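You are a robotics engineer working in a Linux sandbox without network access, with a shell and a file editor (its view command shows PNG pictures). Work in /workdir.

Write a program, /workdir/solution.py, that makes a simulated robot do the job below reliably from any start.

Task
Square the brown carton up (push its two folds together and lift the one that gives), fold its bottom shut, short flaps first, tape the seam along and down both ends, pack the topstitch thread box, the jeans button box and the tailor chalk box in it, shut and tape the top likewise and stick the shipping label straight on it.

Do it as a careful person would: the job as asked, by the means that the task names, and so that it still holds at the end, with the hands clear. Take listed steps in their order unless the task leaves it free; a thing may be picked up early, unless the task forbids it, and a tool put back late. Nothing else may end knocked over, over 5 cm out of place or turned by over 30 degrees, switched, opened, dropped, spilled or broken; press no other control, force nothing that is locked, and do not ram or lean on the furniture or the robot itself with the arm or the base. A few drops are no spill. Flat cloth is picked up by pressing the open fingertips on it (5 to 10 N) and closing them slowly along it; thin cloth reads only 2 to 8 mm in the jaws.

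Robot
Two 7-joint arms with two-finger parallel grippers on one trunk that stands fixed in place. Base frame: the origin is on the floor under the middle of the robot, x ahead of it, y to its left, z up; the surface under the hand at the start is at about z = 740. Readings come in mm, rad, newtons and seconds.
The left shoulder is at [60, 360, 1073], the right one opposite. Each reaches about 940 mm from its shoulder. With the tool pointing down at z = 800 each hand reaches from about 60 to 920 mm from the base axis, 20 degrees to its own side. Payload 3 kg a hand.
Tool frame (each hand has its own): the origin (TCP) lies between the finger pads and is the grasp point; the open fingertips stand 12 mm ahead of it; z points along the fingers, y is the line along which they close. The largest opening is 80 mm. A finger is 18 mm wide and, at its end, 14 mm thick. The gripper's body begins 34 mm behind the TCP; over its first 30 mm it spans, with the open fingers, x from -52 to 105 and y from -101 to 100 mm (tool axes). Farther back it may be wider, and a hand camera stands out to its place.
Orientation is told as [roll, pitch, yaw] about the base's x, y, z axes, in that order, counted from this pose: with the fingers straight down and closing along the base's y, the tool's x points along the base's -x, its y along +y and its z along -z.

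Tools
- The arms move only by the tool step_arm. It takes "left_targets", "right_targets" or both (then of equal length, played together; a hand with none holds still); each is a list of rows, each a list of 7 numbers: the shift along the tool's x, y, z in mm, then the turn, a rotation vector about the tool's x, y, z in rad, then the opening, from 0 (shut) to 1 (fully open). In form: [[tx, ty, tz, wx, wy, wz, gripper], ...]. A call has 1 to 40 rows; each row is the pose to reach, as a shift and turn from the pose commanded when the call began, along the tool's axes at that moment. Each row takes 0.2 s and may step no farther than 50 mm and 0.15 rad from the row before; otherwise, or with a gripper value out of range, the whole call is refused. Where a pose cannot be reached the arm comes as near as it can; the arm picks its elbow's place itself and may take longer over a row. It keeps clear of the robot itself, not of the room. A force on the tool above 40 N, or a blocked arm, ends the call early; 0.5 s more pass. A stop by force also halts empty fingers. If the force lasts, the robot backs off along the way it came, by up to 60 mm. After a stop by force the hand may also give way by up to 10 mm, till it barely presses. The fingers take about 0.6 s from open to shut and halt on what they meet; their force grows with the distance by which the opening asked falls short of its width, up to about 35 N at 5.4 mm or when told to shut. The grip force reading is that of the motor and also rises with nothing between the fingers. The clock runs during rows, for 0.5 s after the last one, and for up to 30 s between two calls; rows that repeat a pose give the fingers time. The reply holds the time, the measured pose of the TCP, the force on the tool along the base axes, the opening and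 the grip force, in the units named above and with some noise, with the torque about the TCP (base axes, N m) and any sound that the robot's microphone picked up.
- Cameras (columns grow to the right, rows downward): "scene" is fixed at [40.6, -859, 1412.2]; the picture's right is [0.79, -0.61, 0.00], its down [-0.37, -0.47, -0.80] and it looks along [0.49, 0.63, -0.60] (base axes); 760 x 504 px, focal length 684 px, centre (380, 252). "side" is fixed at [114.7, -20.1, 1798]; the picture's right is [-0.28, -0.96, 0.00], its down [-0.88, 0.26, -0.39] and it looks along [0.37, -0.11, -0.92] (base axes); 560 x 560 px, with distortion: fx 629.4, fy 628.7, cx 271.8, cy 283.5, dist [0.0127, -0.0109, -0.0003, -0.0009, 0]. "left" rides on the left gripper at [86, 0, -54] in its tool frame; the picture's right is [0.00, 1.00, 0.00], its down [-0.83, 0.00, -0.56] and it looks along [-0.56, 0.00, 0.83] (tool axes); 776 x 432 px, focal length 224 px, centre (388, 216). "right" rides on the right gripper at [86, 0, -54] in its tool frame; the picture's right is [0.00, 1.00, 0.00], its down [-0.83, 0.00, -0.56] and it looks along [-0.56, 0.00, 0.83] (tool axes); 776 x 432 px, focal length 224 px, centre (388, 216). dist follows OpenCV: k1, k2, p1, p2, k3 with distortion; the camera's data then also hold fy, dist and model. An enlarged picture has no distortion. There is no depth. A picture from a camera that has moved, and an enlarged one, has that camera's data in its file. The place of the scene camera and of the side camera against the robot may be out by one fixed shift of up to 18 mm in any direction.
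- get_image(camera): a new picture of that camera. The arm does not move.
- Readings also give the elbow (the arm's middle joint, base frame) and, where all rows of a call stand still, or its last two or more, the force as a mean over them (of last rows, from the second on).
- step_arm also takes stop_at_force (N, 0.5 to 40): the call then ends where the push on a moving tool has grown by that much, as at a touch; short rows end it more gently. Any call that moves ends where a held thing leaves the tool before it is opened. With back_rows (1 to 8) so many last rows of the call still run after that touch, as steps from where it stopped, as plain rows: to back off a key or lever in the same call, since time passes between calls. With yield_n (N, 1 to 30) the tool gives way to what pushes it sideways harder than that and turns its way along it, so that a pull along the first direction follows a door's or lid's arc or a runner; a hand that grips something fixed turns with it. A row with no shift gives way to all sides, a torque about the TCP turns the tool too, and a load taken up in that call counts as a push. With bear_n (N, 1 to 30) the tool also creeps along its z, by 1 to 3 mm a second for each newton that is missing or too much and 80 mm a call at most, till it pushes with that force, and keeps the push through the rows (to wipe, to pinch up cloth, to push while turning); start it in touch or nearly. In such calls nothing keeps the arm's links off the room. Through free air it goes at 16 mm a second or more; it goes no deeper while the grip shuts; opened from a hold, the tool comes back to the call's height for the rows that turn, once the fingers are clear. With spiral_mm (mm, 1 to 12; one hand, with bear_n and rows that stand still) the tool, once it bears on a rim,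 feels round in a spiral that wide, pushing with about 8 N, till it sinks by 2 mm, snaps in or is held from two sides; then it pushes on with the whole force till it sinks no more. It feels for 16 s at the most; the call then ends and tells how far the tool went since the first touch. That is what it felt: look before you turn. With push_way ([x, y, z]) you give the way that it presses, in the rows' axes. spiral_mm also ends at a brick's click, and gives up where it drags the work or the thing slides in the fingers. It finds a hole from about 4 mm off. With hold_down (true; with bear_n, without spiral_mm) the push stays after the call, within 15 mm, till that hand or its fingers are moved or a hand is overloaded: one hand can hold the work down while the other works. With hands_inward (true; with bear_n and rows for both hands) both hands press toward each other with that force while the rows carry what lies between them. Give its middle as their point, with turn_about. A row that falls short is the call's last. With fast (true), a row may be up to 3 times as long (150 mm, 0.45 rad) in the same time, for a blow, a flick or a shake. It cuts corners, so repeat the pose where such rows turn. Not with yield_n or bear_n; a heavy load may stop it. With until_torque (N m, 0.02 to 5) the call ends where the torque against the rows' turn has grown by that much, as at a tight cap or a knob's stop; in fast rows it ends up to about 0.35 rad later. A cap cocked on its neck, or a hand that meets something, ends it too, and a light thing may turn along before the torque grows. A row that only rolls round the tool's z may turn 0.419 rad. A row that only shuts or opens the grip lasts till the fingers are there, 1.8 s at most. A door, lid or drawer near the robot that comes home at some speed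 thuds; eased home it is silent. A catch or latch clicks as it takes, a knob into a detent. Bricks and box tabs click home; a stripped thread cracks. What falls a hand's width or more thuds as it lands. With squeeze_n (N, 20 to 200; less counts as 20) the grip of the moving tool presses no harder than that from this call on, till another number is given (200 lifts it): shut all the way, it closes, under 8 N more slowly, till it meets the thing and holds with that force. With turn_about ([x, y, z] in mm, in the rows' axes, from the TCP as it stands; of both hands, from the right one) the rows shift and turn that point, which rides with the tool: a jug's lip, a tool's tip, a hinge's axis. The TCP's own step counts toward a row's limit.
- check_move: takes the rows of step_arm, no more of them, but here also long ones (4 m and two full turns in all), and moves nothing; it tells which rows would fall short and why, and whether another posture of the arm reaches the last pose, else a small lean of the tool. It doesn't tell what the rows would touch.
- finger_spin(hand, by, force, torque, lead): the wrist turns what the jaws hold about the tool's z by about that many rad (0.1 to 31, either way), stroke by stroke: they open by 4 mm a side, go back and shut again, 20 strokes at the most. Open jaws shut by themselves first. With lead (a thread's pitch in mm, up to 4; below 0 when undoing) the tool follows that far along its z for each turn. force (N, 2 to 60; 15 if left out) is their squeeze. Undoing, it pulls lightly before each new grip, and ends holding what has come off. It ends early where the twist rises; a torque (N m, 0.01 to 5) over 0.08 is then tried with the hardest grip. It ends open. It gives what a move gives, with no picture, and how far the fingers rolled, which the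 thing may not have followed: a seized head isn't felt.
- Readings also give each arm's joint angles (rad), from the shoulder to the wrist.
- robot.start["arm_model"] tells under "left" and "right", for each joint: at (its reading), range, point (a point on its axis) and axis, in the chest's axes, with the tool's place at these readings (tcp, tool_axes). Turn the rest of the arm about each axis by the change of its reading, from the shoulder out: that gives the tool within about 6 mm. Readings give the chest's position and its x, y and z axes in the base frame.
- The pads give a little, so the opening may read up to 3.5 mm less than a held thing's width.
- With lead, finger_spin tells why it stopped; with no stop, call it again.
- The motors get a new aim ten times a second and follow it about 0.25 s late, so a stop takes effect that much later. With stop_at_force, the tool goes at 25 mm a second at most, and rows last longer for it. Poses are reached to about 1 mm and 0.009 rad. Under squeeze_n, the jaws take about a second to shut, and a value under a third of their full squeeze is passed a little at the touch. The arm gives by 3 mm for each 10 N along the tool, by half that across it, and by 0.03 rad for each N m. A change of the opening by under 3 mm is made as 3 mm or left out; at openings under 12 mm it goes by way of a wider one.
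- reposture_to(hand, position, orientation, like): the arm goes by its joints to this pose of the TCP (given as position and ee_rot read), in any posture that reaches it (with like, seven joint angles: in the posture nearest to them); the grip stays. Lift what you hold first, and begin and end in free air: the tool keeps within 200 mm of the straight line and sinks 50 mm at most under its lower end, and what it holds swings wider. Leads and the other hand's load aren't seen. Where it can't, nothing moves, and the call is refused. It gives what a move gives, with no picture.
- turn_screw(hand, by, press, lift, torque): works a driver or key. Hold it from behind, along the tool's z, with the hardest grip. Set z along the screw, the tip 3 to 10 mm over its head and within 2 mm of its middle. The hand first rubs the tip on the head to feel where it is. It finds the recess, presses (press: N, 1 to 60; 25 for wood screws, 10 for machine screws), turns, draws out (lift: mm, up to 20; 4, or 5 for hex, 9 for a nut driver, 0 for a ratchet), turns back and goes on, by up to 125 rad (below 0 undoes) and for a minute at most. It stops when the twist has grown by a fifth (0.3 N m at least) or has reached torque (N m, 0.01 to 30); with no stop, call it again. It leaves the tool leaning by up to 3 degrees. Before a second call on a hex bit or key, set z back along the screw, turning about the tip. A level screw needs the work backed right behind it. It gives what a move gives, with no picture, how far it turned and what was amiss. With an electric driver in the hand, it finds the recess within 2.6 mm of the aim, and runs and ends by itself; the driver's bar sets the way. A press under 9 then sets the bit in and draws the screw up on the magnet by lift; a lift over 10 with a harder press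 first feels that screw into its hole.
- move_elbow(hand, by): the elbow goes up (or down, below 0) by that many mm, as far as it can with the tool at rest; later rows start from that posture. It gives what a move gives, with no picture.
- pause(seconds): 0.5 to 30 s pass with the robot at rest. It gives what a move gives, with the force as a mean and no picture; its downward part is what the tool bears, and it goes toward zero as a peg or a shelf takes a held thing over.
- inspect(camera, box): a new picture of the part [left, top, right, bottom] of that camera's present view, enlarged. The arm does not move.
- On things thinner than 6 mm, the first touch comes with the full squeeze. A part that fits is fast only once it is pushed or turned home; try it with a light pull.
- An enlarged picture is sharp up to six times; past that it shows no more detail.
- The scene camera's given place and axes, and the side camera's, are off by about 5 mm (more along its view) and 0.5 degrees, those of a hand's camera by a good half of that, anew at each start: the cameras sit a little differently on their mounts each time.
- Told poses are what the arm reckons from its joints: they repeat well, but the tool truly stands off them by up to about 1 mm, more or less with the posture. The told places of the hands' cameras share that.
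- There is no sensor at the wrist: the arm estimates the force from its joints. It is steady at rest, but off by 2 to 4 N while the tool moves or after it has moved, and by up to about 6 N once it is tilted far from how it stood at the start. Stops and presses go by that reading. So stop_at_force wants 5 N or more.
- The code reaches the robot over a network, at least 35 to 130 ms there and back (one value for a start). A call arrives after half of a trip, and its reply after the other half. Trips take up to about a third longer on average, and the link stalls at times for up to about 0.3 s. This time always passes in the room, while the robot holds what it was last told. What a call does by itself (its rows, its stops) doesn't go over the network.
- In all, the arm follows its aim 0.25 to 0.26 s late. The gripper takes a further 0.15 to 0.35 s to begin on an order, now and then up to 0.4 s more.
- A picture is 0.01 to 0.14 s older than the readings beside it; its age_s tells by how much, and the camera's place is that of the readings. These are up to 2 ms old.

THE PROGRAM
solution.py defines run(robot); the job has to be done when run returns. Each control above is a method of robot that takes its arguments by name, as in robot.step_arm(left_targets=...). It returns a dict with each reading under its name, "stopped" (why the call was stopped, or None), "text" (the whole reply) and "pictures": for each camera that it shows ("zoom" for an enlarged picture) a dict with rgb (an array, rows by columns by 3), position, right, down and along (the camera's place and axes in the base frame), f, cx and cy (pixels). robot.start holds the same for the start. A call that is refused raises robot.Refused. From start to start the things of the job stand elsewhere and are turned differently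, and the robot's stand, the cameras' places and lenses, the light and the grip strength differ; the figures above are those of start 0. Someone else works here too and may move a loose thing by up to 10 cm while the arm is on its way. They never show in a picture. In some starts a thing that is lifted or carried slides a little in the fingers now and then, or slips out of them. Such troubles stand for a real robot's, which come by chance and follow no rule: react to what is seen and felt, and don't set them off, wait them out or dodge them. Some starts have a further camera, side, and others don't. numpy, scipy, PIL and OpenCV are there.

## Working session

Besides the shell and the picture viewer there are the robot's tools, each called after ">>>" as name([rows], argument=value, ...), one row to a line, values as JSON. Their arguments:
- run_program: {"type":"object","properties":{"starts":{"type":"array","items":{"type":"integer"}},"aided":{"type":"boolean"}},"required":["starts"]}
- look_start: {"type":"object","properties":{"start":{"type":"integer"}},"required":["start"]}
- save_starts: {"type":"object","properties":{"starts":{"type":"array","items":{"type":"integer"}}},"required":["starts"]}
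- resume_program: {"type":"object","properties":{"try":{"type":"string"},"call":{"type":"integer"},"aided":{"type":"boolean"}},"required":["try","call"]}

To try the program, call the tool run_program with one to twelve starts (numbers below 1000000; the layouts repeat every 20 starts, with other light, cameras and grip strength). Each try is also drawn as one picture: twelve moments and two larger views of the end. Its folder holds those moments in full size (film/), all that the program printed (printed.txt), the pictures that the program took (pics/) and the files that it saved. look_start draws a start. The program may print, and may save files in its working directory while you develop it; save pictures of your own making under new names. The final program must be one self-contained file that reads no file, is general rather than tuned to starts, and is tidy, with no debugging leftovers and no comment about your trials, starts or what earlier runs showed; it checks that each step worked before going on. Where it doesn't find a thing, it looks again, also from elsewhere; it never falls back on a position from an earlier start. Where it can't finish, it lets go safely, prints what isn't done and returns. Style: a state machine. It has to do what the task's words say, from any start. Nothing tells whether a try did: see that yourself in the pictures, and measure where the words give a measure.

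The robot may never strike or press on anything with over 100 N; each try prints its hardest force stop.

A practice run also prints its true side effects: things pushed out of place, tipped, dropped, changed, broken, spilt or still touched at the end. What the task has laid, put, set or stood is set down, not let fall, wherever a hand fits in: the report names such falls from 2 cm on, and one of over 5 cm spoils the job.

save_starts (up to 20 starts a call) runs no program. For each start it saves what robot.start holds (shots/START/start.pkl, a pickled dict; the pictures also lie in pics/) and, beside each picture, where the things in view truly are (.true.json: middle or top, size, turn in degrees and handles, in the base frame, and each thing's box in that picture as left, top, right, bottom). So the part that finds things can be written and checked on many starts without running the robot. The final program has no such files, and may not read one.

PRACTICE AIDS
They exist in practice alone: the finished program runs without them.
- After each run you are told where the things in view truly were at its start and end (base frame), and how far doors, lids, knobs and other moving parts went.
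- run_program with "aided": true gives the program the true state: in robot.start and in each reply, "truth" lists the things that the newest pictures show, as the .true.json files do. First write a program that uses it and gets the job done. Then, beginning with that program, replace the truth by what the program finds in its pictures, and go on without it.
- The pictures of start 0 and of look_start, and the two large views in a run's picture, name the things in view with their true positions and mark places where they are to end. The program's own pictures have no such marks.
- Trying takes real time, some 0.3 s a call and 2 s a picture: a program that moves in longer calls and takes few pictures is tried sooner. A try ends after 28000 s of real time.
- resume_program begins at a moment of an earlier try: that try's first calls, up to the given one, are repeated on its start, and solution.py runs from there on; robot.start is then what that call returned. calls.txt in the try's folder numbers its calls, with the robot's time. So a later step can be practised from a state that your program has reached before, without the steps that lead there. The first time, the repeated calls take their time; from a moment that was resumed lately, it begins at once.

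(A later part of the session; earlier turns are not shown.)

>>> run_program(starts=[59,62,63,64,67,70,72,73], aided=true)

```text
start 59: the program ran to its end; ended at 1305 s after 612 calls; force stops 0; side effects: none; picture: runs/085_start59/film.png
truly, at the start (base frame, mm): brown carton middle [434.0, -261.0, 742.0], turned -71.0 degrees; topstitch thread box middle [506.0, 96.0, 757.0], turned 133.0 degrees; brown carton inside top [392.0, -276.0, 818.0], turned -71.0 degrees; jeans button box middle [509.0, -17.0, 755.0], turned 13.0 degrees; tailor chalk box middle [380.0, 49.0, 752.0], turned 167.0 degrees; shipping label middle [620.0, 108.0, 815.0], turned -94.0 degrees; label feeder middle [646.0, 107.0, 777.0], turned -94.0 degrees; brown carton back top flap middle [567.0, -373.0, 751.0], turned to 0.0 degrees (shut 90.0, open 0.0); brown carton back wall middle [484.0, -403.0, 751.0], turned to 178.0 degrees (shut 90.0, open 0.0); brown carton left top flap middle [502.0, -200.0, 748.0], turned to 0.0 degrees (shut 90.0, open 0.0); brown carton right wall middle [495.0, -436.0, 744.0], turned to 2.0 degrees (shut 90.0, open 0.0); brown carton left wall middle [422.0, -228.0, 748.0], turned to 2.0 degrees (shut 90.0, open 0.0); brown carton back bottom flap middle [400.0, -432.0, 751.0], turned to 0.0 degrees (shut 90.0, open 0.0); brown carton front top flap middle [518.0, -232.0, 742.0], turned to 0.0 degrees (shut 90.0, open 0.0); brown carton right bottom flap middle [415.0, -464.0, 744.0], turned to -0.0 degrees (shut 90.0, open 0.0); carton leaflet middle [813.0, -199.0, 873.0], turned -79.0 degrees
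truly, at the end (base frame, mm): brown carton middle [479.0, -206.0, 866.0], turned -162.0 degrees; topstitch thread box middle [506.0, 96.0, 757.0], turned 133.0 degrees; brown carton inside top [502.0, -279.0, 911.0], turned -162.0 degrees; jeans button box middle [508.0, -15.0, 755.0], turned 15.0 degrees; tailor chalk box middle [380.0, 49.0, 752.0], turned 167.0 degrees; shipping label middle [620.0, 108.0, 815.0], turned -94.0 degrees; brown carton left bottom flap middle [570.0, -256.0, 910.0], turned to 94.5 degrees (shut 90.0, open 0.0); brown carton back bottom flap middle [509.0, -317.0, 917.0], turned to 90.5 degrees (shut 90.0, open 0.0); brown carton left wall middle [606.0, -245.0, 866.0], turned to 88.0 degrees (shut 90.0, open 0.0); brown carton front bottom flap middle [490.0, -242.0, 917.0], turned to 90.4 degrees (shut 90.0, open 0.0); brown carton back wall middle [521.0, -353.0, 866.0], turned to 92.0 degrees (shut 90.0, open 0.0); brown carton right bottom flap middle [430.0, -303.0, 909.0], turned to 96.0 degrees (shut 90.0, open 0.0); brown carton left top flap middle [606.0, -245.0, 782.0], turned to 1.1 degrees (shut 90.0, open 0.0); brown carton right wall middle [394.0, -314.0, 866.0], turned to 88.0 degrees (shut 90.0, open 0.0); brown carton back top flap middle [521.0, -353.0, 778.0], turned to 1.3 degrees (shut 90.0, open 0.0); carton leaflet middle [904.0, -180.0, 873.0], turned -90.0 degrees
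truly, parts that move: brown carton back top flap turns from 90 (shut) to 0 (open) degrees: 0 at the start, -0.3 to 1.4 on the way, 1.3 at the end; brown carton back wall turns from 90 (shut) to 0 (open) degrees: 178 at the start, 45.1 to 178 on the way, 92 at the end; brown carton left top flap turns from 90 (shut) to 0 (open) degrees: 0 at the start, 0 to 1.1 on the way, 1.1 at the end; brown carton right wall turns from 90 (shut) to 0 (open) degrees: 2 at the start, 2 to 134.9 on the way, 88 at the end; brown carton left wall turns from 90 (shut) to 0 (open) degrees: 2 at the start, 2 to 134.9 on the way, 88 at the end; brown carton back bottom flap turns from 90 (shut) to 0 (open) degrees: 0 at the start, -2 to 90.5 on the way, 90.5 at the end; brown carton front top flap turns from 90 (shut) to 0 (open) degrees: 0 at the start, 0 to 1.7 on the way, 0.5 at the end; brown carton right bottom flap turns from 90 (shut) to 0 (open) degrees: -0 at the start, -0 to 163.6 on the way, 96 at the end
left the tool']
       [427, -147, 1195, 3, 2, 0] [462, -794, 814, 0, 0, 0]
tape: what the hand held slipped out
[146]   gun [498,-773,6] taking -1 100
[169]   [185] ['heard: thud']

DROP d -> [653.0, -228.0, 1089.0] 25.0 tilt 91 False w 0.0
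tape: test drop
[192]   [205] MOVED carton leaflet [813.0, -199.0, 873.0] [894.0, -184.0, 873.0] -87.0 0
   gun [712,-42,234] slewing -1 -118
   slide gun [712,-42,234] [572,-62,234] -33 9
   gun [602,-67,217] slewing -1 -42
   slide gun [602,-67,217] [482,-107,217] -11 12
   gun [488,-108,215] taking -1 -12
   slide gun [488,-108,215] [468,-108,215] -6 -5
   gun [481,-108,214] taking -1 -8
   slide gun [481,-108,214] [461,-128,214] 5 24
   gun [463,-127,214] taking -1 6
[286][298]   [314] SLID gun [[-311, 60, 146], [-396, 169, 190]] w 50.2
   [314] ['heard: thud']

DROP b -> [615.0, -402.0, 769.0] -166.0 tilt 0 True w 0.0
tape: test drop
[321]   gun [615,-402,194] slewing -1 -73
   slide gun [615,-402,-166] [535,-542,-166] 9 32
   gun [537,-541,194] slewing -1 30
   gun [536,-541,138] taking -1 89
[370]   [385] SLID gun [[-292, 48, 186], [-377, 153, 250]] w 50.2
   [385] ['heard: thud']
   [386] SLID gun [[-297, 45, 193], [-373, 145, 265]] w 50.2

DROP b -> [586.0, -356.0, 769.0] -149.0 tilt 0 True w 0.0
tape: test drop
[392]   gun [586,-356,212] slewing -1 -76
   slide gun [586,-356,-148] [586,-496,-148] 9 22
   gun [587,-494,-148] slewing -1 12
   gun [588,-495,-92] taking -1 2
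   slide gun [588,-495,-92] [588,-535,-92] 11 100
   gun [589,-533,-92] taking -1 13
[452]   [468] SLID gun [[-321, 159, 99], [-371, 206, 208]] w 50.2
   [468] ['heard: thud']
   [469] SLID gun [[-333, 156, 109], [-403, 204, 225]] w 50.2

DROP c -> [756.0, -318.0, 768.0] -79.0 tilt 174 True w 0.0
tape: test drop
[475]   [484] MOVED carton leaflet [894.0, -184.0, 873.0] [904.0, -180.0, 873.0] -90.0 0
   gun [760,-314,-81] raising 1 -132
   slide gun [760,-314,-81] [640,-494,-81] -24 6
   gun [646,-490,-84] raising 1 -5
   slide gun [646,-490,-84] [646,-550,-84] 11 72
   gun [648,-543,-84] raising 1 10
   [513] ['the right forearm leant on something, up to 18 N']
   [514] ['the right forearm leant on something, up to 17 N']
   [515] ['the right forearm leant on something, up to 13 N']
   [516] ['the right forearm leant on something, up to 13 N']
   gun [481,-630,-34] taking -1 100
[542] <r> <rr> <r> <rrrrrr> <r> <r> <r> <s>[587][601]   tape 100 [100,100]
[612] turn_overstopped
END t=1305 calls=612 fails=['tape', 'tape', 'tape', 'tape', 'tape']

start 62: the program ran to its end; ended at 1069 s after 498 calls; force stops 0; side effects: none; picture: runs/085_start62/film.png
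truly, at the start (base frame, mm): brown carton middle [460.0, -181.0, 742.0], turned -90.0 degrees; topstitch thread box middle [519.0, -17.0, 757.0], turned 168.0 degrees; brown carton inside top [416.0, -181.0, 818.0], turned -90.0 degrees; jeans button box middle [390.0, -15.0, 755.0], turned -4.0 degrees; tailor chalk box middle [554.0, 108.0, 752.0], turned -10.0 degrees; shipping label middle [645.0, 30.0, 815.0], turned -90.0 degrees; brown carton back top flap middle [548.0, -332.0, 751.0], turned to 0.0 degrees (shut 90.0, open 0.0); brown carton right top flap middle [543.0, -367.0, 744.0], turned to -0.0 degrees (shut 90.0, open 0.0); brown carton back wall middle [459.0, -331.0, 751.0], turned to 178.0 degrees (shut 90.0, open 0.0); brown carton right wall middle [459.0, -366.0, 744.0], turned to 2.0 degrees (shut 90.0, open 0.0); label feeder middle [671.0, 30.0, 777.0], turned -90.0 degrees; brown carton front top flap middle [549.0, -182.0, 742.0], turned to 0.0 degrees (shut 90.0, open 0.0); brown carton back bottom flap middle [370.0, -330.0, 751.0], turned to 0.0 degrees (shut 90.0, open 0.0); brown carton right bottom flap middle [374.0, -366.0, 744.0], turned to -0.0 degrees (shut 90.0, open 0.0); brown carton left top flap middle [545.0, -147.0, 748.0], turned to 0.0 degrees (shut 90.0, open 0.0); carton leaflet middle [864.0, -300.0, 873.0], turned -90.0 degrees
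truly, at the end (base frame, mm): brown carton middle [482.0, -207.0, 866.0], turned -162.0 degrees; topstitch thread box middle [380.0, 160.0, 757.0], turned 169.0 degrees; brown carton inside top [505.0, -280.0, 911.0], turned -162.0 degrees; jeans button box middle [390.0, -15.0, 755.0], turned -4.0 degrees; tailor chalk box middle [554.0, 108.0, 752.0], turned -10.0 degrees; shipping label middle [645.0, 30.0, 815.0], turned -90.0 degrees; brown carton back bottom flap middle [514.0, -327.0, 941.0], turned to 51.6 degrees (shut 90.0, open 0.0); brown carton right bottom flap middle [432.0, -305.0, 908.0], turned to 97.2 degrees (shut 90.0, open 0.0); red tape gun middle [446.0, -485.0, 789.0], turned -33.0 degrees; brown carton back wall middle [523.0, -355.0, 866.0], turned to 92.6 degrees (shut 90.0, open 0.0); brown carton right wall middle [396.0, -316.0, 866.0], turned to 87.4 degrees (shut 90.0, open 0.0); brown carton front bottom flap middle [491.0, -235.0, 941.0], turned to 50.8 degrees (shut 90.0, open 0.0); brown carton left bottom flap middle [572.0, -257.0, 909.0], turned to 96.3 degrees (shut 90.0, open 0.0); brown carton back top flap middle [522.0, -354.0, 778.0], turned to 1.3 degrees (shut 90.0, open 0.0); brown carton right top flap middle [396.0, -315.0, 782.0], turned to -0.0 degrees (shut 90.0, open 0.0); brown carton left wall middle [609.0, -247.0, 866.0], turned to 87.4 degrees (shut 90.0, open 0.0)
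truly, parts that move: brown carton back top flap turns from 90 (shut) to 0 (open) degrees: 0 at the start, 0 to 2.6 on the way, 1.3 at the end; brown carton right top flap turns from 90 (shut) to 0 (open) degrees: -0 at the start, -0 to -0 on the way, -0 at the end; brown carton back wall turns from 90 (shut) to 0 (open) degrees: 178 at the start, 45 to 178 on the way, 92.6 at the end; brown carton right wall turns from 90 (shut) to 0 (open) degrees: 2 at the start, 2 to 135 on the way, 87.4 at the end; brown carton front top flap turns from 90 (shut) to 0 (open) degrees: 0 at the start, -0.4 to 1 on the way, 1 at the end; brown carton back bottom flap turns from 90 (shut) to 0 (open) degrees: 0 at the start, -2 to 90.5 on the way, 51.6 at the end; brown carton right bottom flap turns from 90 (shut) to 0 (open) degrees: -0 at the start, -0 to 164.8 on the way, 97.2 at the end; brown carton left top flap turns from 90 (shut) to 0 (open) degrees: 0 at the start, 0 to 0 on the way, 0 at the end
[0] survey   table [297.0, -880.0, 0.0] leaflet [769.0, -298.0, 0.0]
   err [1.7 0.8 0.6]
[18] park_gun grip 44.2 [31] place_flat lying [461, -183, -91, 2]    slide topstitch thread box [520,-18,168] [380,162,168] 7 26
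   [46] MOVED topstitch thread box [519.0, -17.0, 757.0] [381.0, 159.0, 757.0] 169.0 0
[51] lying [461, -183, -91, 2]    drag to [480.0, -240.0, -90.0]
[60] lying [479, -239, -90, 2] [68] square_up[81] lying [481, -242, -90, 90] [89] stand_up   work place [500.0, -280.0, 18.0]
[98] short_flaps[108][114] long_flaps[126][136][142] tape   [151] SLID gun [[-272, 156, 158], [-330, 221, 263]] w 50.2
   [151] ['heard: thud']

DROP a -> [755.0, -410.0, 767.0] -82.0 tilt 175 True w 0.0
tape: test drop
[158]   gun [760,-404,-85] raising 1 -112
   slide gun [760,-404,-85] [620,-584,-85] -2 28
   gun [624,-578,-88] raising 1 5
   [184] ['the right forearm leant on something, up to 28 N']
   [185] ['the right forearm leant on something, up to 31 N']
   [186] ['the right forearm leant on something, up to 27 N']
   [187] ['the right forearm leant on something, up to 27 N']
   gun [484,-631,-34] taking -1 87
[213]   [227] SLID gun [[52, -8, 239], [36, 1, 326]] w 50.2
   [227] ['heard: thud']

DROP a -> [446.0, -485.0, 789.0] -33.0 tilt 90 True w 0.0
tape: test drop
[238]tape: the gun is nowhere to be seen
[267]tape: the gun is nowhere to be seen
[296]tape: the gun is nowhere to be seen
[325]tape: the gun is nowhere to be seen
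[354]tape: the gun is nowhere to be seen
[383]tape: the gun is nowhere to be seen
[412]tape: the gun is nowhere to be seen
[441]tape: the gun is nowhere to be seen
[470]Traceback (most recent call last):
  File "solution.py", line 2173, in close_look
    p = Job.close_look(self, name, *a); e = diff(p.place, true_things(TR)[name], 180 if name in GOODS else 360) or [0]
  File "solution.py", line 1356, in close_look
    self.things[name] = found.place.facing(place.yaw, 180 if name in GOODS else 360) if found else self.search(name)
                                                                                                   ~~~~~~~~~~~^^^^^^
  File "solution.py", line 1344, in search
    raise Setback(f"the {name} is nowhere to be seen")
<run_path>.Setback: the gun is nowhere to be seen
stopped
END t=1068 calls=498 fails=['tape', 'tape', 'tape', 'tape', 'tape', 'tape', 'tape', 'tape', 'tape', 'tape', 'tape']

start 63: the program ran to its end; ended at 2073 s after 571 calls; force stops 0; side effects: none; picture: runs/085_start63/film.png
truly, at the start (base frame, mm): brown carton middle [480.0, -55.0, 742.0], turned -90.0 degrees; topstitch thread box middle [483.0, 117.0, 757.0], turned -94.0 degrees; brown carton inside top [435.0, -55.0, 818.0], turned -90.0 degrees; jeans button box middle [332.0, 104.0, 755.0], turned -104.0 degrees; tailor chalk box middle [342.0, 305.0, 752.0], turned -58.0 degrees; shipping label middle [645.0, 180.0, 815.0], turned -90.0 degrees; brown carton back top flap middle [569.0, -205.0, 751.0], turned to 0.0 degrees (shut 90.0, open 0.0); brown carton right top flap middle [565.0, -240.0, 744.0], turned to -0.0 degrees (shut 90.0, open 0.0); brown carton back wall middle [480.0, -205.0, 751.0], turned to 178.0 degrees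 (shut 90.0, open 0.0); brown carton right wall middle [480.0, -240.0, 744.0], turned to 2.0 degrees (shut 90.0, open 0.0); brown carton front top flap middle [569.0, -55.0, 742.0], turned to 0.0 degrees (shut 90.0, open 0.0); brown carton back bottom flap middle [391.0, -205.0, 751.0], turned to 0.0 degrees (shut 90.0, open 0.0); brown carton right bottom flap middle [395.0, -240.0, 744.0], turned to -0.0 degrees (shut 90.0, open 0.0); brown carton left top flap middle [565.0, -20.0, 748.0], turned to 0.0 degrees (shut 90.0, open 0.0); carton leaflet middle [864.0, -150.0, 873.0], turned -90.0 degrees; brown carton left wall middle [480.0, -20.0, 748.0], turned to 2.0 degrees (shut 90.0, open 0.0)
truly, at the end (base frame, mm): brown carton middle [399.0, -44.0, 866.0], turned -85.0 degrees; topstitch thread box middle [477.0, 127.0, 757.0], turned -97.0 degrees; brown carton inside top [475.0, -38.0, 911.0], turned -85.0 degrees; jeans button box middle [332.0, 104.0, 755.0], turned -104.0 degrees; tailor chalk box middle [342.0, 305.0, 752.0], turned -58.0 degrees; shipping label middle [645.0, 180.0, 815.0], turned -90.0 degrees; brown carton front bottom flap middle [428.0, -42.0, 941.0], turned to 51.3 degrees (shut 90.0, open 0.0); brown carton back bottom flap middle [522.0, -40.0, 941.0], turned to 51.6 degrees (shut 90.0, open 0.0); brown carton right bottom flap middle [483.0, -114.0, 910.0], turned to 94.8 degrees (shut 90.0, open 0.0); brown carton left bottom flap middle [468.0, 32.0, 910.0], turned to 94.3 degrees (shut 90.0, open 0.0); brown carton right wall middle [485.0, -152.0, 866.0], turned to 87.4 degrees (shut 90.0, open 0.0); brown carton left wall middle [467.0, 71.0, 866.0], turned to 87.4 degrees (shut 90.0, open 0.0); brown carton back wall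 middle [552.0, -38.0, 866.0], turned to 92.6 degrees (shut 90.0, open 0.0); brown carton front top flap middle [400.0, -44.0, 778.0], turned to 1.4 degrees (shut 90.0, open 0.0); brown carton right top flap middle [484.0, -152.0, 782.0], turned to 0.0 degrees (shut 90.0, open 0.0); brown carton left top flap middle [467.0, 70.0, 782.0], turned to 1.4 degrees (shut 90.0, open 0.0)
truly, parts that move: brown carton back top flap turns from 90 (shut) to 0 (open) degrees: 0 at the start, -0.7 to 1.4 on the way, -0.7 at the end; brown carton right top flap turns from 90 (shut) to 0 (open) degrees: -0 at the start, -0 to -0 on the way, 0 at the end; brown carton back wall turns from 90 (shut) to 0 (open) degrees: 178 at the start, 45 to 178 on the way, 92.6 at the end; brown carton right wall turns from 90 (shut) to 0 (open) degrees: 2 at the start, 2 to 135 on the way, 87.4 at the end; brown carton front top flap turns from 90 (shut) to 0 (open) degrees: 0 at the start, 0 to 1.4 on the way, 1.4 at the end; brown carton back bottom flap turns from 90 (shut) to 0 (open) degrees: 0 at the start, -2 to 90.5 on the way, 51.6 at the end; brown carton right bottom flap turns from 90 (shut) to 0 (open) degrees: -0 at the start, -0 to 161.8 on the way, 94.8 at the end; brown carton left top flap turns from 90 (shut) to 0 (open) degrees: 0 at the start, 0 to 1.4 on the way, 1.4 at the end
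0, -730.0, 0.0] leaflet [767.0, -144.0, 0.0]
   err [2.  1.4 0.5]
[17] park_gun   close gun [522.1, -471.5, 10.2] False err [3.1, -0.5, 0.2]
 grip 20.6 [30] place_flat lying [481, -54, -90, 2]    drag to [490.0, -190.0, -105.0]
[39] lying [490, -188, -105, 2] [47] square_up[60] lying [490, -192, -104, 90] [68] stand_up   work place [510.0, -240.0, 18.0]
[77] short_flaps[87][93] long_flaps[105][115][121] tape   [132] ['heard: thud']

DROP d -> [662.0, -185.0, 1093.0] 26.0 tilt 91 False w 0.0
tape: test drop
[139]   [152] MOVED carton leaflet [864.0, -150.0, 873.0] [904.0, -155.0, 873.0] -90.0 0
   gun [712,-4,248] slewing -1 -72
   slide gun [712,-4,248] [632,-24,248] -11 19
   gun [678,-15,238] slewing -1 -43
   slide gun [678,-15,238] [638,-15,238] -14 21
   gun [655,-18,231] slewing -1 -22
   slide gun [655,-18,231] [635,-18,231] -10 25
   gun [639,-18,229] slewing -1 -10
   slide gun [639,-18,229] [459,2,229] -8 12
   gun [468,-1,224] taking -1 -3
[221]   [236] SLID gun [[-299, 97, 102], [-406, 206, 121]] w 50.2
   [236] ['heard: thud']
   [237] SLID gun [[-302, 117, 181], [-391, 229, 212]] w 50.2

DROP b -> [656.0, -289.0, 769.0] -167.0 tilt 0 True w 0.0
tape: test drop
[243]   gun [657,-289,193] taking -1 -24
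   slide gun [657,-289,-167] [477,-469,-167] 7 25
   gun [478,-467,193] slewing -1 21
   gun [477,-465,138] taking -1 100
[295][307]   [324] MOVED topstitch thread box [480.0, 120.0, 757.0] [477.0, 127.0, 757.0] -97.0 0
   [324] SLID gun [[-340, 34, 91], [-401, 64, 211]] w 50.2
   [324] ['heard: thud, thud']
   [325] SLID gun [[-342, 29, 94], [-405, 58, 213]] w 50.2

DROP c -> [717.0, -290.0, 769.0] -94.0 tilt 0 True w 0.0
tape: test drop
[331]tape: the standing carton cannot be made out
[362]tape: the standing carton cannot be made out
[392]tape: the standing carton cannot be made out
[422]tape: the standing carton cannot be made out
[452]tape: the standing carton cannot be made out
[482]tape: the standing carton cannot be made out
[512]tape: the standing carton cannot be made out
[542]Traceback (most recent call last):
  File "solution.py", line 1372, in remembered
    result = look()
  File "solution.py", line 2167, in see_carton
    f = Job.see_carton(self)
  File "solution.py", line 1404, in see_carton
    raise Setback("the standing carton cannot be made out")
<run_path>.Setback: the standing carton cannot be made out
stopped
END t=2051 calls=571 fails=['tape', 'tape', 'tape', 'tape', 'tape', 'tape', 'tape', 'tape', 'tape', 'tape', 'tape']

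start 64: the program ran to its end; ended at 965 s after 419 calls; force stops 5, the hardest at 67 N; side effects: none; picture: runs/085_start64/film.png
truly, at the start (base frame, mm): brown carton middle [579.0, -286.0, 742.0], turned -61.0 degrees; topstitch thread box middle [588.0, 53.0, 757.0], turned 92.0 degrees; brown carton inside top [540.0, -308.0, 818.0], turned -61.0 degrees; jeans button box middle [459.0, -42.0, 755.0], turned 141.0 degrees; tailor chalk box middle [472.0, 129.0, 752.0], turned -99.0 degrees; shipping label middle [722.0, -48.0, 815.0], turned -63.0 degrees; brown carton left bottom flap middle [488.0, -297.0, 748.0], turned to 0.0 degrees (shut 90.0, open 0.0); brown carton front bottom flap middle [502.0, -329.0, 742.0], turned to 0.1 degrees (shut 90.0, open 0.0); label feeder middle [745.0, -36.0, 777.0], turned -63.0 degrees; brown carton back bottom flap middle [574.0, -461.0, 751.0], turned to 0.0 degrees (shut 90.0, open 0.0); brown carton left wall middle [562.0, -256.0, 748.0], turned to 2.0 degrees (shut 90.0, open 0.0); brown carton back wall middle [652.0, -418.0, 751.0], turned to 178.0 degrees (shut 90.0, open 0.0); brown carton left top flap middle [637.0, -214.0, 748.0], turned to 0.0 degrees (shut 90.0, open 0.0); brown carton right wall middle [669.0, -448.0, 744.0], turned to 2.0 degrees (shut 90.0, open 0.0); brown carton front top flap middle [657.0, -243.0, 742.0], turned to 0.0 degrees (shut 90.0, open 0.0); brown carton back top flap middle [730.0, -374.0, 751.0], turned to -0.1 degrees (shut 90.0, open 0.0)
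truly, at the end (base frame, mm): brown carton middle [371.0, -237.0, 866.0], turned -157.0 degrees; topstitch thread box middle [588.0, 53.0, 757.0], turned 92.0 degrees; brown carton inside top [401.0, -308.0, 911.0], turned -157.0 degrees; jeans button box middle [459.0, -42.0, 755.0], turned 141.0 degrees; tailor chalk box middle [472.0, 129.0, 752.0], turned -99.0 degrees; shipping label middle [722.0, -48.0, 815.0], turned -63.0 degrees; red tape gun middle [800.0, -283.0, 767.0], turned -97.0 degrees; label feeder middle [745.0, -36.0, 777.0], turned -63.0 degrees; carton leaflet middle [954.0, -398.0, 873.0], turned -90.0 degrees; brown carton left top flap middle [501.0, -265.0, 782.0], turned to -0.1 degrees (shut 90.0, open 0.0); brown carton left wall middle [501.0, -265.0, 866.0], turned to 87.4 degrees (shut 90.0, open 0.0); brown carton left bottom flap middle [465.0, -279.0, 910.0], turned to 95.1 degrees (shut 90.0, open 0.0); brown carton back top flap middle [425.0, -380.0, 778.0], turned to 0.8 degrees (shut 90.0, open 0.0); brown carton back wall middle [425.0, -381.0, 866.0], turned to 92.6 degrees (shut 90.0, open 0.0)
truly, parts that move: brown carton left bottom flap turns from 90 (shut) to 0 (open) degrees: 0 at the start, 0 to 162.2 on the way, 95.1 at the end; brown carton front bottom flap turns from 90 (shut) to 0 (open) degrees: 0.1 at the start, 0.1 to 90.5 on the way, 51 at the end; brown carton back bottom flap turns from 90 (shut) to 0 (open) degrees: 0 at the start, -2.1 to 90.5 on the way, 51.2 at the end; brown carton left wall turns from 90 (shut) to 0 (open) degrees: 2 at the start, 2 to 134.9 on the way, 87.4 at the end; brown carton back wall turns from 90 (shut) to 0 (open) degrees: 178 at the start, 45.1 to 178 on the way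, 92.6 at the end; brown carton left top flap turns from 90 (shut) to 0 (open) degrees: 0 at the start, -0.1 to 0.1 on the way, -0.1 at the end; brown carton right wall turns from 90 (shut) to 0 (open) degrees: 2 at the start, 2 to 134.9 on the way, 87.4 at the end; brown carton front top flap turns from 90 (shut) to 0 (open) degrees: 0 at the start, 0 to 0.6 on the way, 0.5 at the end
sing 1 -61
   slide gun [842,-162,281] [822,-342,281] -6 26
   [278] ['stopped in row 9 (right hand): the force on the tool passed its limit at 42 N (the readings are from after the']
       [422, 290, 1120, 0, 1, -2] [841, -195, 863, -4, 0, 3]
tape: the arm was stopped
[284]   close gun [844.6, -167.7, 280.4] True err [-9.4, -3.7, 7.4]
   gun [845,-168,-80] raising 1 -62
   slide gun [845,-168,280] [805,-348,280] -5 31
   [309] ['stopped in row 9 (right hand): the force on the tool passed its limit at 61 N (the readings are from after the']
       [422, 290, 1121, 0, 1, 0] [844, -202, 868, -2, 1, 2]
tape: the arm was stopped
[315]   close gun [841.9, -162.0, 279.1] True err [-12.1, 2.0, 6.1]
   gun [842,-162,-81] raising 1 -64
   slide gun [842,-162,279] [802,-342,279] -6 27
   gun [783,-332,-110] slewing 1 32
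   [341] ['stopped in row 8 (right hand): the force on the tool passed its limit at 67 N (the readings are from after the']
       [422, 289, 1121, 2, 1, -1] [823, -273, 830, 1, 2, 2]
tape: the arm was stopped
[347]   gun [792,-331,-106] slewing 1 26
   [358] MOVED carton leaflet [935.0, -390.0, 873.0] [941.0, -393.0, 873.0] -93.0 0
tape: the fingers came down on something
[365]   close gun [802.3, -330.0, 257.4] True err [3.3, 1.0, -0.6]
   gun [802,-330,-103] slewing 1 20
   [376] MOVED carton leaflet [942.0, -393.0, 873.0] [951.0, -397.0, 873.0] -91.0 0
tape: the fingers came down on something
[383]   gun [810,-328,-98] raising 1 -19
   slide gun [810,-328,262] [790,-308,262] 11 57
   gun [798,-305,-97] raising 1 -10
   slide gun [798,-305,263] [798,-285,263] 12 67
   gun [802,-281,-97] slewing 1 18
   [418] ['stopped in row 8 (right hand): the force on the tool passed its limit at 60 N (the readings are from after the']
       [422, 289, 1121, 1, 3, -1] [826, -214, 821, 1, 0, 0]
Traceback (most recent call last):
  File "solution.py", line 1470, in grip_gun
    self.arms.go("right", shifted(grip, 50 * Z)._replace(opening=44), speed=150)
    ~~~~~~~~~~~~^^^^^^^^^^^^^^^^^^^^^^^^^^^^^^^^^^^^^^^^^^^^^^^^^^^^^^^^^^^^^^^^
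  File "solution.py", line 808, in go
    return self.move(only(hand, *poses), **options)
           ~~~~~~~~~^^^^^^^^^^^^^^^^^^^^^^^^^^^^^^^
  File "solution.py", line 802, in move
    raise Setback("the arm was stopped" if reply["stopped"] else "a pose was out of reach")
<run_path>.Setback: the arm was stopped
stopped
END t=965 calls=419 fails=['tape', 'tape', 'tape', 'tape', 'tape', 'tape', 'tape', 'tape', 'tape', 'tape', 'tape']

start 67: the program ran to its end; ended at 964 s after 435 calls; force stops 0; side effects: none; picture: runs/085_start67/film.png
truly, at the start (base frame, mm): brown carton middle [485.0, -200.0, 742.0], turned -90.0 degrees; topstitch thread box middle [515.0, 164.0, 757.0], turned 78.0 degrees; brown carton inside top [440.0, -200.0, 818.0], turned -90.0 degrees; jeans button box middle [348.0, -5.0, 755.0], turned -48.0 degrees; tailor chalk box middle [327.0, 236.0, 752.0], turned 91.0 degrees; shipping label middle [595.0, 80.0, 815.0], turned -90.0 degrees; label feeder middle [621.0, 80.0, 777.0], turned -90.0 degrees; brown carton back top flap middle [573.0, -350.0, 751.0], turned to 0.0 degrees (shut 90.0, open 0.0); brown carton back wall middle [485.0, -350.0, 751.0], turned to 178.0 degrees (shut 90.0, open 0.0); brown carton right top flap middle [569.0, -385.0, 744.0], turned to -0.0 degrees (shut 90.0, open 0.0); brown carton right wall middle [484.0, -385.0, 744.0], turned to 2.0 degrees (shut 90.0, open 0.0); brown carton front top flap middle [574.0, -200.0, 742.0], turned to 0.0 degrees (shut 90.0, open 0.0); brown carton back bottom flap middle [396.0, -350.0, 751.0], turned to 0.0 degrees (shut 90.0, open 0.0); brown carton left top flap middle [570.0, -165.0, 748.0], turned to 0.0 degrees (shut 90.0,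 open 0.0); carton leaflet middle [814.0, -250.0, 873.0], turned -90.0 degrees; brown carton right bottom flap middle [400.0, -385.0, 744.0], turned to -0.0 degrees (shut 90.0, open 0.0)
truly, at the end (base frame, mm): brown carton middle [481.0, -206.0, 866.0], turned -162.0 degrees; topstitch thread box middle [515.0, 164.0, 757.0], turned 78.0 degrees; brown carton inside top [505.0, -279.0, 911.0], turned -162.0 degrees; jeans button box middle [348.0, -5.0, 755.0], turned -48.0 degrees; tailor chalk box middle [327.0, 236.0, 752.0], turned 91.0 degrees; shipping label middle [595.0, 80.0, 815.0], turned -90.0 degrees; brown carton back bottom flap middle [514.0, -325.0, 941.0], turned to 51.7 degrees (shut 90.0, open 0.0); brown carton right bottom flap middle [433.0, -305.0, 910.0], turned to 94.7 degrees (shut 90.0, open 0.0); brown carton back wall middle [523.0, -354.0, 866.0], turned to 92.6 degrees (shut 90.0, open 0.0); brown carton right wall middle [396.0, -315.0, 866.0], turned to 87.4 degrees (shut 90.0, open 0.0); red tape gun middle [576.0, -596.0, 789.0], turned -88.0 degrees; brown carton front bottom flap middle [490.0, -234.0, 941.0], turned to 51.2 degrees (shut 90.0, open 0.0); brown carton left bottom flap middle [572.0, -255.0, 909.0], turned to 96.2 degrees (shut 90.0, open 0.0); brown carton back top flap middle [523.0, -353.0, 778.0], turned to 0.7 degrees (shut 90.0, open 0.0); brown carton right top flap middle [396.0, -315.0, 782.0], turned to -0.0 degrees (shut 90.0, open 0.0); brown carton left wall middle [608.0, -245.0, 866.0], turned to 87.4 degrees (shut 90.0, open 0.0)
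truly, parts that move: brown carton back top flap turns from 90 (shut) to 0 (open) degrees: 0 at the start, 0 to 0.7 on the way, 0.7 at the end; brown carton back wall turns from 90 (shut) to 0 (open) degrees: 178 at the start, 45 to 178 on the way, 92.6 at the end; brown carton right top flap turns from 90 (shut) to 0 (open) degrees: -0 at the start, -0 to -0 on the way, -0 at the end; brown carton right wall turns from 90 (shut) to 0 (open) degrees: 2 at the start, 2 to 135 on the way, 87.4 at the end; brown carton front top flap turns from 90 (shut) to 0 (open) degrees: 0 at the start, 0 to 0.7 on the way, 0.5 at the end; brown carton back bottom flap turns from 90 (shut) to 0 (open) degrees: 0 at the start, -2 to 90.4 on the way, 51.7 at the end; brown carton left top flap turns from 90 (shut) to 0 (open) degrees: 0 at the start, 0 to 0 on the way, 0 at the end; brown carton right bottom flap turns from 90 (shut) to 0 (open) degrees: -0 at the start, -0 to 160.7 on the way, 94.7 at the end
[0] survey   table [234.0, -832.0, 0.0] leaflet [710.0, -254.0, 0.0]
   err [0.9 1.2 0.3]
[15] park_gun grip 21.9 [28] place_flat lying [485, -200, -90, 2]    drag to [490.0, -220.0, -90.0]
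[37] lying [490, -218, -90, 2] [45] square_up[58] lying [491, -221, -89, 91] [66] stand_up   work place [500.0, -280.0, 18.0]
[75] short_flaps[85][91] long_flaps[103][113][119] tape   [128] SLID gun [[-243, 4, 153], [-328, 105, 227]] w 50.0
   [128] ['heard: thud']

DROP a -> [623.0, -487.0, 767.0] -112.0 tilt 176 True w 0.0
tape: test drop
[135]   gun [624,-486,-112] raising 1 -41
   slide gun [624,-486,-112] [584,-586,-112] 10 52
   gun [589,-582,-112] raising 1 13
   [165] ['stopped in row 30 (right hand): the held thing left the tool']
       [422, 290, 1121, 0, 1, -1] [556, -656, 1051, 1, 0, -2]
tape: what the hand held slipped out
[168]   gun [579,-709,173] slewing 1 100
   gun [572,-715,116] raising 1 44
   [200] ['stopped in row 16 (right hand): the held thing left the tool']
       [422, 289, 1121, 0, -1, -1] [531, -683, 1053, -2, -2, -2]
tape: what the hand held slipped out
[203]tape: the gun is nowhere to be seen
[233]tape: the gun is nowhere to be seen
[262]tape: the gun is nowhere to be seen
[291]tape: the gun is nowhere to be seen
[320]tape: the gun is nowhere to be seen
[349]tape: the gun is nowhere to be seen
[378]tape: the gun is nowhere to be seen
[407]Traceback (most recent call last):
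  File "solution.py", line 2173, in close_look
    p = Job.close_look(self, name, *a); e = diff(p.place, true_things(TR)[name], 180 if name in GOODS else 360) or [0]
  File "solution.py", line 1356, in close_look
    self.things[name] = found.place.facing(place.yaw, 180 if name in GOODS else 360) if found else self.search(name)
                                                                                                   ~~~~~~~~~~~^^^^^^
  File "solution.py", line 1344, in search
    raise Setback(f"the {name} is nowhere to be seen")
<run_path>.Setback: the gun is nowhere to be seen
stopped
END t=963 calls=435 fails=['tape', 'tape', 'tape', 'tape', 'tape', 'tape', 'tape', 'tape', 'tape', 'tape', 'tape']

start 70: the program ran to its end; ended at 1049 s after 488 calls; force stops 0; side effects: none; picture: runs/085_start70/film.png
truly, at the start (base frame, mm): brown carton middle [500.0, -113.0, 742.0], turned -85.0 degrees; topstitch thread box middle [535.0, 148.0, 757.0], turned 100.0 degrees; brown carton inside top [456.0, -117.0, 818.0], turned -85.0 degrees; jeans button box middle [437.0, 77.0, 755.0], turned 135.0 degrees; tailor chalk box middle [547.0, 289.0, 752.0], turned 53.0 degrees; shipping label middle [644.0, 224.0, 815.0], turned -88.0 degrees; label feeder middle [670.0, 225.0, 777.0], turned -88.0 degrees; brown carton back top flap middle [601.0, -255.0, 751.0], turned to 0.0 degrees (shut 90.0, open 0.0); brown carton back wall middle [513.0, -262.0, 751.0], turned to 178.0 degrees (shut 90.0, open 0.0); brown carton right top flap middle [600.0, -290.0, 744.0], turned to -0.0 degrees (shut 90.0, open 0.0); brown carton right wall middle [516.0, -298.0, 744.0], turned to 2.0 degrees (shut 90.0, open 0.0); brown carton back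 bottom flap middle [424.0, -270.0, 751.0], turned to 0.0 degrees (shut 90.0, open 0.0); brown carton right bottom flap middle [431.0, -304.0, 744.0], turned to -0.0 degrees (shut 90.0, open 0.0); brown carton front top flap middle [589.0, -106.0, 742.0], turned to 0.0 degrees (shut 90.0, open 0.0); brown carton left top flap middle [582.0, -71.0, 748.0], turned to 0.0 degrees (shut 90.0, open 0.0); brown carton left wall middle [498.0, -78.0, 748.0], turned to 2.0 degrees (shut 90.0, open 0.0)
truly, at the end (base frame, mm): brown carton middle [471.0, -207.0, 866.0], turned -162.0 degrees; topstitch thread box middle [535.0, 148.0, 757.0], turned 100.0 degrees; brown carton inside top [495.0, -280.0, 911.0], turned -162.0 degrees; jeans button box middle [437.0, 77.0, 755.0], turned 135.0 degrees; tailor chalk box middle [547.0, 289.0, 752.0], turned 53.0 degrees; shipping label middle [644.0, 224.0, 815.0], turned -88.0 degrees; brown carton back bottom flap middle [504.0, -326.0, 941.0], turned to 51.6 degrees (shut 90.0, open 0.0); brown carton right bottom flap middle [422.0, -306.0, 909.0], turned to 96.3 degrees (shut 90.0, open 0.0); brown carton back wall middle [513.0, -355.0, 866.0], turned to 92.6 degrees (shut 90.0, open 0.0); brown carton right wall middle [386.0, -316.0, 866.0], turned to 87.4 degrees (shut 90.0, open 0.0); brown carton front bottom flap middle [480.0, -235.0, 941.0], turned to 50.5 degrees (shut 90.0, open 0.0); brown carton left bottom flap middle [562.0, -256.0, 909.0], turned to 95.6 degrees (shut 90.0, open 0.0); red tape gun middle [634.0, -411.0, 789.0], turned -152.0 degrees; brown carton back top flap middle [513.0, -354.0, 778.0], turned to 1.0 degrees (shut 90.0, open 0.0); brown carton right top flap middle [386.0, -316.0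, 782.0], turned to -0.0 degrees (shut 90.0, open 0.0); label feeder middle [670.0, 225.0, 777.0], turned -88.0 degrees
truly, parts that move: brown carton back top flap turns from 90 (shut) to 0 (open) degrees: 0 at the start, 0 to 1.1 on the way, 1 at the end; brown carton back wall turns from 90 (shut) to 0 (open) degrees: 178 at the start, 45 to 178 on the way, 92.6 at the end; brown carton right top flap turns from 90 (shut) to 0 (open) degrees: -0 at the start, -0 to -0 on the way, -0 at the end; brown carton right wall turns from 90 (shut) to 0 (open) degrees: 2 at the start, 2 to 135 on the way, 87.4 at the end; brown carton back bottom flap turns from 90 (shut) to 0 (open) degrees: 0 at the start, -2 to 90.5 on the way, 51.6 at the end; brown carton right bottom flap turns from 90 (shut) to 0 (open) degrees: -0 at the start, -0 to 163.1 on the way, 96.3 at the end; brown carton front top flap turns from 90 (shut) to 0 (open) degrees: 0 at the start, 0 to 0.7 on the way, 0.3 at the end; brown carton left top flap turns from 90 (shut) to 0 (open) degrees: 0 at the start, 0 to 0 on the way, 0 at the end
[0] survey   table [348.0, -784.0, 0.0] leaflet [768.0, -106.0, 8.0]
   err [2.1 1.3 0.6]
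[16] park_gun grip 31.2 [29] place_flat lying [499, -113, -85, 2]    drag to [490.0, -200.0, -100.0]
[38] lying [492, -201, -100, 2] [46] square_up[59] lying [493, -200, -100, 91] [67] stand_up   work place [500.0, -280.0, 18.0]
[76] short_flaps[86][92] long_flaps[104][114][120] tape   [130] SLID gun [[-344, 111, 34], [-424, 216, 98]] w 50.0
   [130] ['heard: thud']
   [131] SLID gun [[-346, 113, 34], [-430, 218, 99]] w 50.0

DROP b -> [713.0, -481.0, 767.0] -128.0 tilt 176 True w 0.0
tape: test drop
[137]   close gun [724.1, -485.8, -129.0] True err [3.1, -1.8, -0.0]
   gun [724,-486,-129] slewing 1 26
   gun [724,-483,-72] raising 1 -4
   slide gun [724,-483,-72] [744,-523,-72] 11 80
   gun [747,-515,-74] raising 1 9
   gun [533,-623,-35] taking -1 75
[205]   [220] SLID gun [[-298, 68, 111], [-397, 178, 156]] w 50.0
   [220] ['heard: thud']
   [221] SLID gun [[-299, 74, 111], [-400, 183, 158]] w 50.0

DROP b -> [634.0, -411.0, 789.0] -152.0 tilt 90 True w 0.0
tape: test drop
[227]tape: the gun is nowhere to be seen
[257]tape: the gun is nowhere to be seen
[286]tape: the gun is nowhere to be seen
[315]tape: the gun is nowhere to be seen
[344]tape: the gun is nowhere to be seen
[373]tape: the gun is nowhere to be seen
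[402]tape: the gun is nowhere to be seen
[431]tape: the gun is nowhere to be seen
[460]Traceback (most recent call last):
  File "solution.py", line 2173, in close_look
    p = Job.close_look(self, name, *a); e = diff(p.place, true_things(TR)[name], 180 if name in GOODS else 360) or [0]
  File "solution.py", line 1356, in close_look
    self.things[name] = found.place.facing(place.yaw, 180 if name in GOODS else 360) if found else self.search(name)
                                                                                                   ~~~~~~~~~~~^^^^^^
  File "solution.py", line 1344, in search
    raise Setback(f"the {name} is nowhere to be seen")
<run_path>.Setback: the gun is nowhere to be seen
stopped
END t=1049 calls=488 fails=['tape', 'tape', 'tape', 'tape', 'tape', 'tape', 'tape', 'tape', 'tape', 'tape', 'tape']

start 72: the program ran to its end; ended at 911 s after 428 calls; force stops 0; side effects: none; picture: runs/085_start72/film.png
truly, at the start (base frame, mm): brown carton middle [450.0, -178.0, 742.0], turned -75.0 degrees; topstitch thread box middle [414.0, 174.0, 757.0], turned 166.0 degrees; brown carton inside top [407.0, -189.0, 818.0], turned -75.0 degrees; jeans button box middle [483.0, 68.0, 755.0], turned 170.0 degrees; tailor chalk box middle [375.0, 71.0, 752.0], turned -152.0 degrees; shipping label middle [603.0, 91.0, 815.0], turned -94.0 degrees; brown carton back wall middle [489.0, -322.0, 751.0], turned to 178.0 degrees (shut 90.0, open 0.0); brown carton back top flap middle [574.0, -300.0, 751.0], turned to 0.0 degrees (shut 90.0, open 0.0); brown carton right wall middle [498.0, -357.0, 744.0], turned to 2.0 degrees (shut 90.0, open 0.0); brown carton right top flap middle [580.0, -335.0, 744.0], turned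 to -0.0 degrees (shut 90.0, open 0.0); brown carton back bottom flap middle [403.0, -345.0, 751.0], turned to 0.0 degrees (shut 90.0, open 0.0); brown carton front top flap middle [536.0, -155.0, 742.0], turned to 0.0 degrees (shut 90.0, open 0.0); brown carton left wall middle [441.0, -144.0, 748.0], turned to 2.0 degrees (shut 90.0, open 0.0); brown carton left top flap middle [523.0, -122.0, 748.0], turned to 0.0 degrees (shut 90.0, open 0.0); label feeder middle [629.0, 89.0, 777.0], turned -94.0 degrees; brown carton right bottom flap middle [415.0, -378.0, 744.0], turned to -0.0 degrees (shut 90.0, open 0.0)
truly, at the end (base frame, mm): brown carton middle [482.0, -207.0, 866.0], turned -162.0 degrees; topstitch thread box middle [414.0, 174.0, 757.0], turned 166.0 degrees; jeans button box middle [483.0, 68.0, 755.0], turned 170.0 degrees; tailor chalk box middle [375.0, 71.0, 752.0], turned -152.0 degrees; shipping label middle [603.0, 91.0, 815.0], turned -94.0 degrees; brown carton back bottom flap middle [515.0, -326.0, 941.0], turned to 51.7 degrees (shut 90.0, open 0.0); brown carton right bottom flap middle [433.0, -305.0, 908.0], turned to 97.7 degrees (shut 90.0, open 0.0); brown carton back wall middle [524.0, -354.0, 866.0], turned to 92.6 degrees (shut 90.0, open 0.0); brown carton right wall middle [397.0, -316.0, 866.0], turned to 87.4 degrees (shut 90.0, open 0.0); brown carton front bottom flap middle [491.0, -235.0, 941.0], turned to 51.3 degrees (shut 90.0, open 0.0); brown carton left bottom flap middle [573.0, -256.0, 908.0], turned to 97.3 degrees (shut 90.0, open 0.0); brown carton back top flap middle [524.0, -354.0, 778.0], turned to 0.5 degrees (shut 90.0, open 0.0); brown carton right top flap middle [397.0, -315.0, 782.0], turned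 to -0.0 degrees (shut 90.0, open 0.0); red tape gun middle [671.0, -377.0, 789.0], turned -121.0 degrees; brown carton left wall middle [609.0, -246.0, 866.0], turned to 87.4 degrees (shut 90.0, open 0.0)
truly, parts that move: brown carton back wall turns from 90 (shut) to 0 (open) degrees: 178 at the start, 45 to 178 on the way, 92.6 at the end; brown carton back top flap turns from 90 (shut) to 0 (open) degrees: 0 at the start, 0 to 0.5 on the way, 0.5 at the end; brown carton right wall turns from 90 (shut) to 0 (open) degrees: 2 at the start, 2 to 135 on the way, 87.4 at the end; brown carton right top flap turns from 90 (shut) to 0 (open) degrees: -0 at the start, -0 to -0 on the way, -0 at the end; brown carton back bottom flap turns from 90 (shut) to 0 (open) degrees: 0 at the start, -2 to 90.5 on the way, 51.7 at the end; brown carton front top flap turns from 90 (shut) to 0 (open) degrees: 0 at the start, 0 to 0.5 on the way, 0.3 at the end; brown carton left wall turns from 90 (shut) to 0 (open) degrees: 2 at the start, 2 to 135 on the way, 87.4 at the end; brown carton left top flap turns from 90 (shut) to 0 (open) degrees: 0 at the start, 0 to 0 on the way, 0 at the end
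[0] survey   table [288.0, -784.0, 0.0] leaflet [752.0, -126.0, 2.0]
   err [2.6 0.7 0.5]
[18] park_gun grip 35.4 [31] place_flat lying [451, -177, -75, 2]    drag to [420.0, -240.0, -90.0]
[40] lying [422, -240, -89, 2] [48] square_up[61] lying [424, -241, -89, 90] [69] stand_up   work place [500.0, -280.0, 18.0]
[78] short_flaps[88][94] long_flaps[106][116][122] tape   [132] SLID gun [[-288, 88, 117], [-358, 186, 188]] w 50.0
   [132] ['heard: thud']
   [133] SLID gun [[-292, 108, 138], [-380, 196, 229]] w 50.0

DROP b -> [671.0, -377.0, 789.0] -121.0 tilt 90 True w 0.0
tape: test drop
[139]tape: the gun is nowhere to be seen
[168]tape: the gun is nowhere to be seen
[197]tape: the gun is nowhere to be seen
[226]tape: the gun is nowhere to be seen
[255]tape: the gun is nowhere to be seen
[284]tape: the gun is nowhere to be seen
[313]tape: the gun is nowhere to be seen
[342]tape: the gun is nowhere to be seen
[371]tape: the gun is nowhere to be seen
[400]Traceback (most recent call last):
  File "solution.py", line 2173, in close_look
    p = Job.close_look(self, name, *a); e = diff(p.place, true_things(TR)[name], 180 if name in GOODS else 360) or [0]
  File "solution.py", line 1356, in close_look
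    self.things[name] = found.place.facing(place.yaw, 180 if name in GOODS else 360) if found else self.search(name)
                                                                                                   ~~~~~~~~~~~^^^^^^
  File "solution.py", line 1344, in search
    raise Setback(f"the {name} is nowhere to be seen")
<run_path>.Setback: the gun is nowhere to be seen
stopped
END t=910 calls=428 fails=['tape', 'tape', 'tape', 'tape', 'tape', 'tape', 'tape', 'tape', 'tape', 'tape', 'tape']

start 73: the program ran to its end; ended at 1186 s after 572 calls; force stops 2, the hardest at 40 N; side effects: kit carton back bottom is still touched; picture: runs/085_start73/film.png
truly, at the start (base frame, mm): brown carton middle [456.0, -199.0, 742.0], turned -86.0 degrees; topstitch thread box middle [449.0, 210.0, 757.0], turned 68.0 degrees; brown carton inside top [411.0, -202.0, 818.0], turned -86.0 degrees; jeans button box middle [384.0, -18.0, 755.0], turned -118.0 degrees; tailor chalk box middle [501.0, 2.0, 752.0], turned -92.0 degrees; shipping label middle [619.0, 83.0, 815.0], turned -72.0 degrees; brown carton back top flap middle [554.0, -343.0, 751.0], turned to 0.0 degrees (shut 90.0, open 0.0); brown carton back wall middle [466.0, -348.0, 751.0], turned to 178.0 degrees (shut 90.0, open 0.0); label feeder middle [644.0, 91.0, 777.0], turned -72.0 degrees; brown carton front top flap middle [545.0, -193.0, 742.0], turned to 0.0 degrees (shut 90.0, open 0.0); brown carton right top flap middle [553.0, -378.0, 744.0], turned to -0.0 degrees (shut 90.0, open 0.0); brown carton left top flap middle [538.0, -158.0, 748.0], turned to 0.0 degrees (shut 90.0, open 0.0); brown carton right wall middle [468.0, -384.0, 744.0], turned to 2.0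 degrees (shut 90.0, open 0.0); brown carton left wall middle [454.0, -164.0, 748.0], turned to 2.0 degrees (shut 90.0, open 0.0); brown carton back bottom flap middle [377.0, -354.0, 751.0], turned to 0.0 degrees (shut 90.0, open 0.0); brown carton right bottom flap middle [383.0, -389.0, 744.0], turned to -0.0 degrees (shut 90.0, open 0.0)
truly, at the end (base frame, mm): brown carton middle [454.0, -163.0, 866.0], turned -154.0 degrees; topstitch thread box middle [449.0, 210.0, 757.0], turned 68.0 degrees; brown carton inside top [488.0, -232.0, 911.0], turned -154.0 degrees; jeans button box middle [384.0, -18.0, 755.0], turned -118.0 degrees; tailor chalk box middle [501.0, 2.0, 752.0], turned -92.0 degrees; shipping label middle [619.0, 83.0, 815.0], turned -72.0 degrees; red tape gun middle [633.0, -486.0, 769.0], turned -40.0 degrees; brown carton back top flap middle [516.0, -304.0, 778.0], turned to -1.2 degrees (shut 90.0, open 0.0); brown carton back wall middle [516.0, -304.0, 866.0], turned to 92.6 degrees (shut 90.0, open 0.0); brown carton back bottom flap middle [501.0, -274.0, 937.0], turned to 59.4 degrees (shut 90.0, open 0.0); brown carton right top flap middle [384.0, -282.0, 782.0], turned to 0.0 degrees (shut 90.0, open 0.0); brown carton left top flap middle [585.0, -184.0, 782.0], turned to 0.2 degrees (shut 90.0, open 0.0); brown carton right wall middle [384.0, -282.0, 866.0], turned to 87.4 degrees (shut 90.0, open 0.0); brown carton right bottom flap middle [419.0, -267.0, 910.0], turned to 94.5 degrees (shut 90.0, open 0.0); brown carton left wall middle [586.0, -184.0, 866.0], turned to 87.4 degrees (shut 90.0, open 0.0); brown carton left bottom flap middle [551.0, -199.0, 910.0], turned to 94.6 degrees (shut 90.0, open 0.0)
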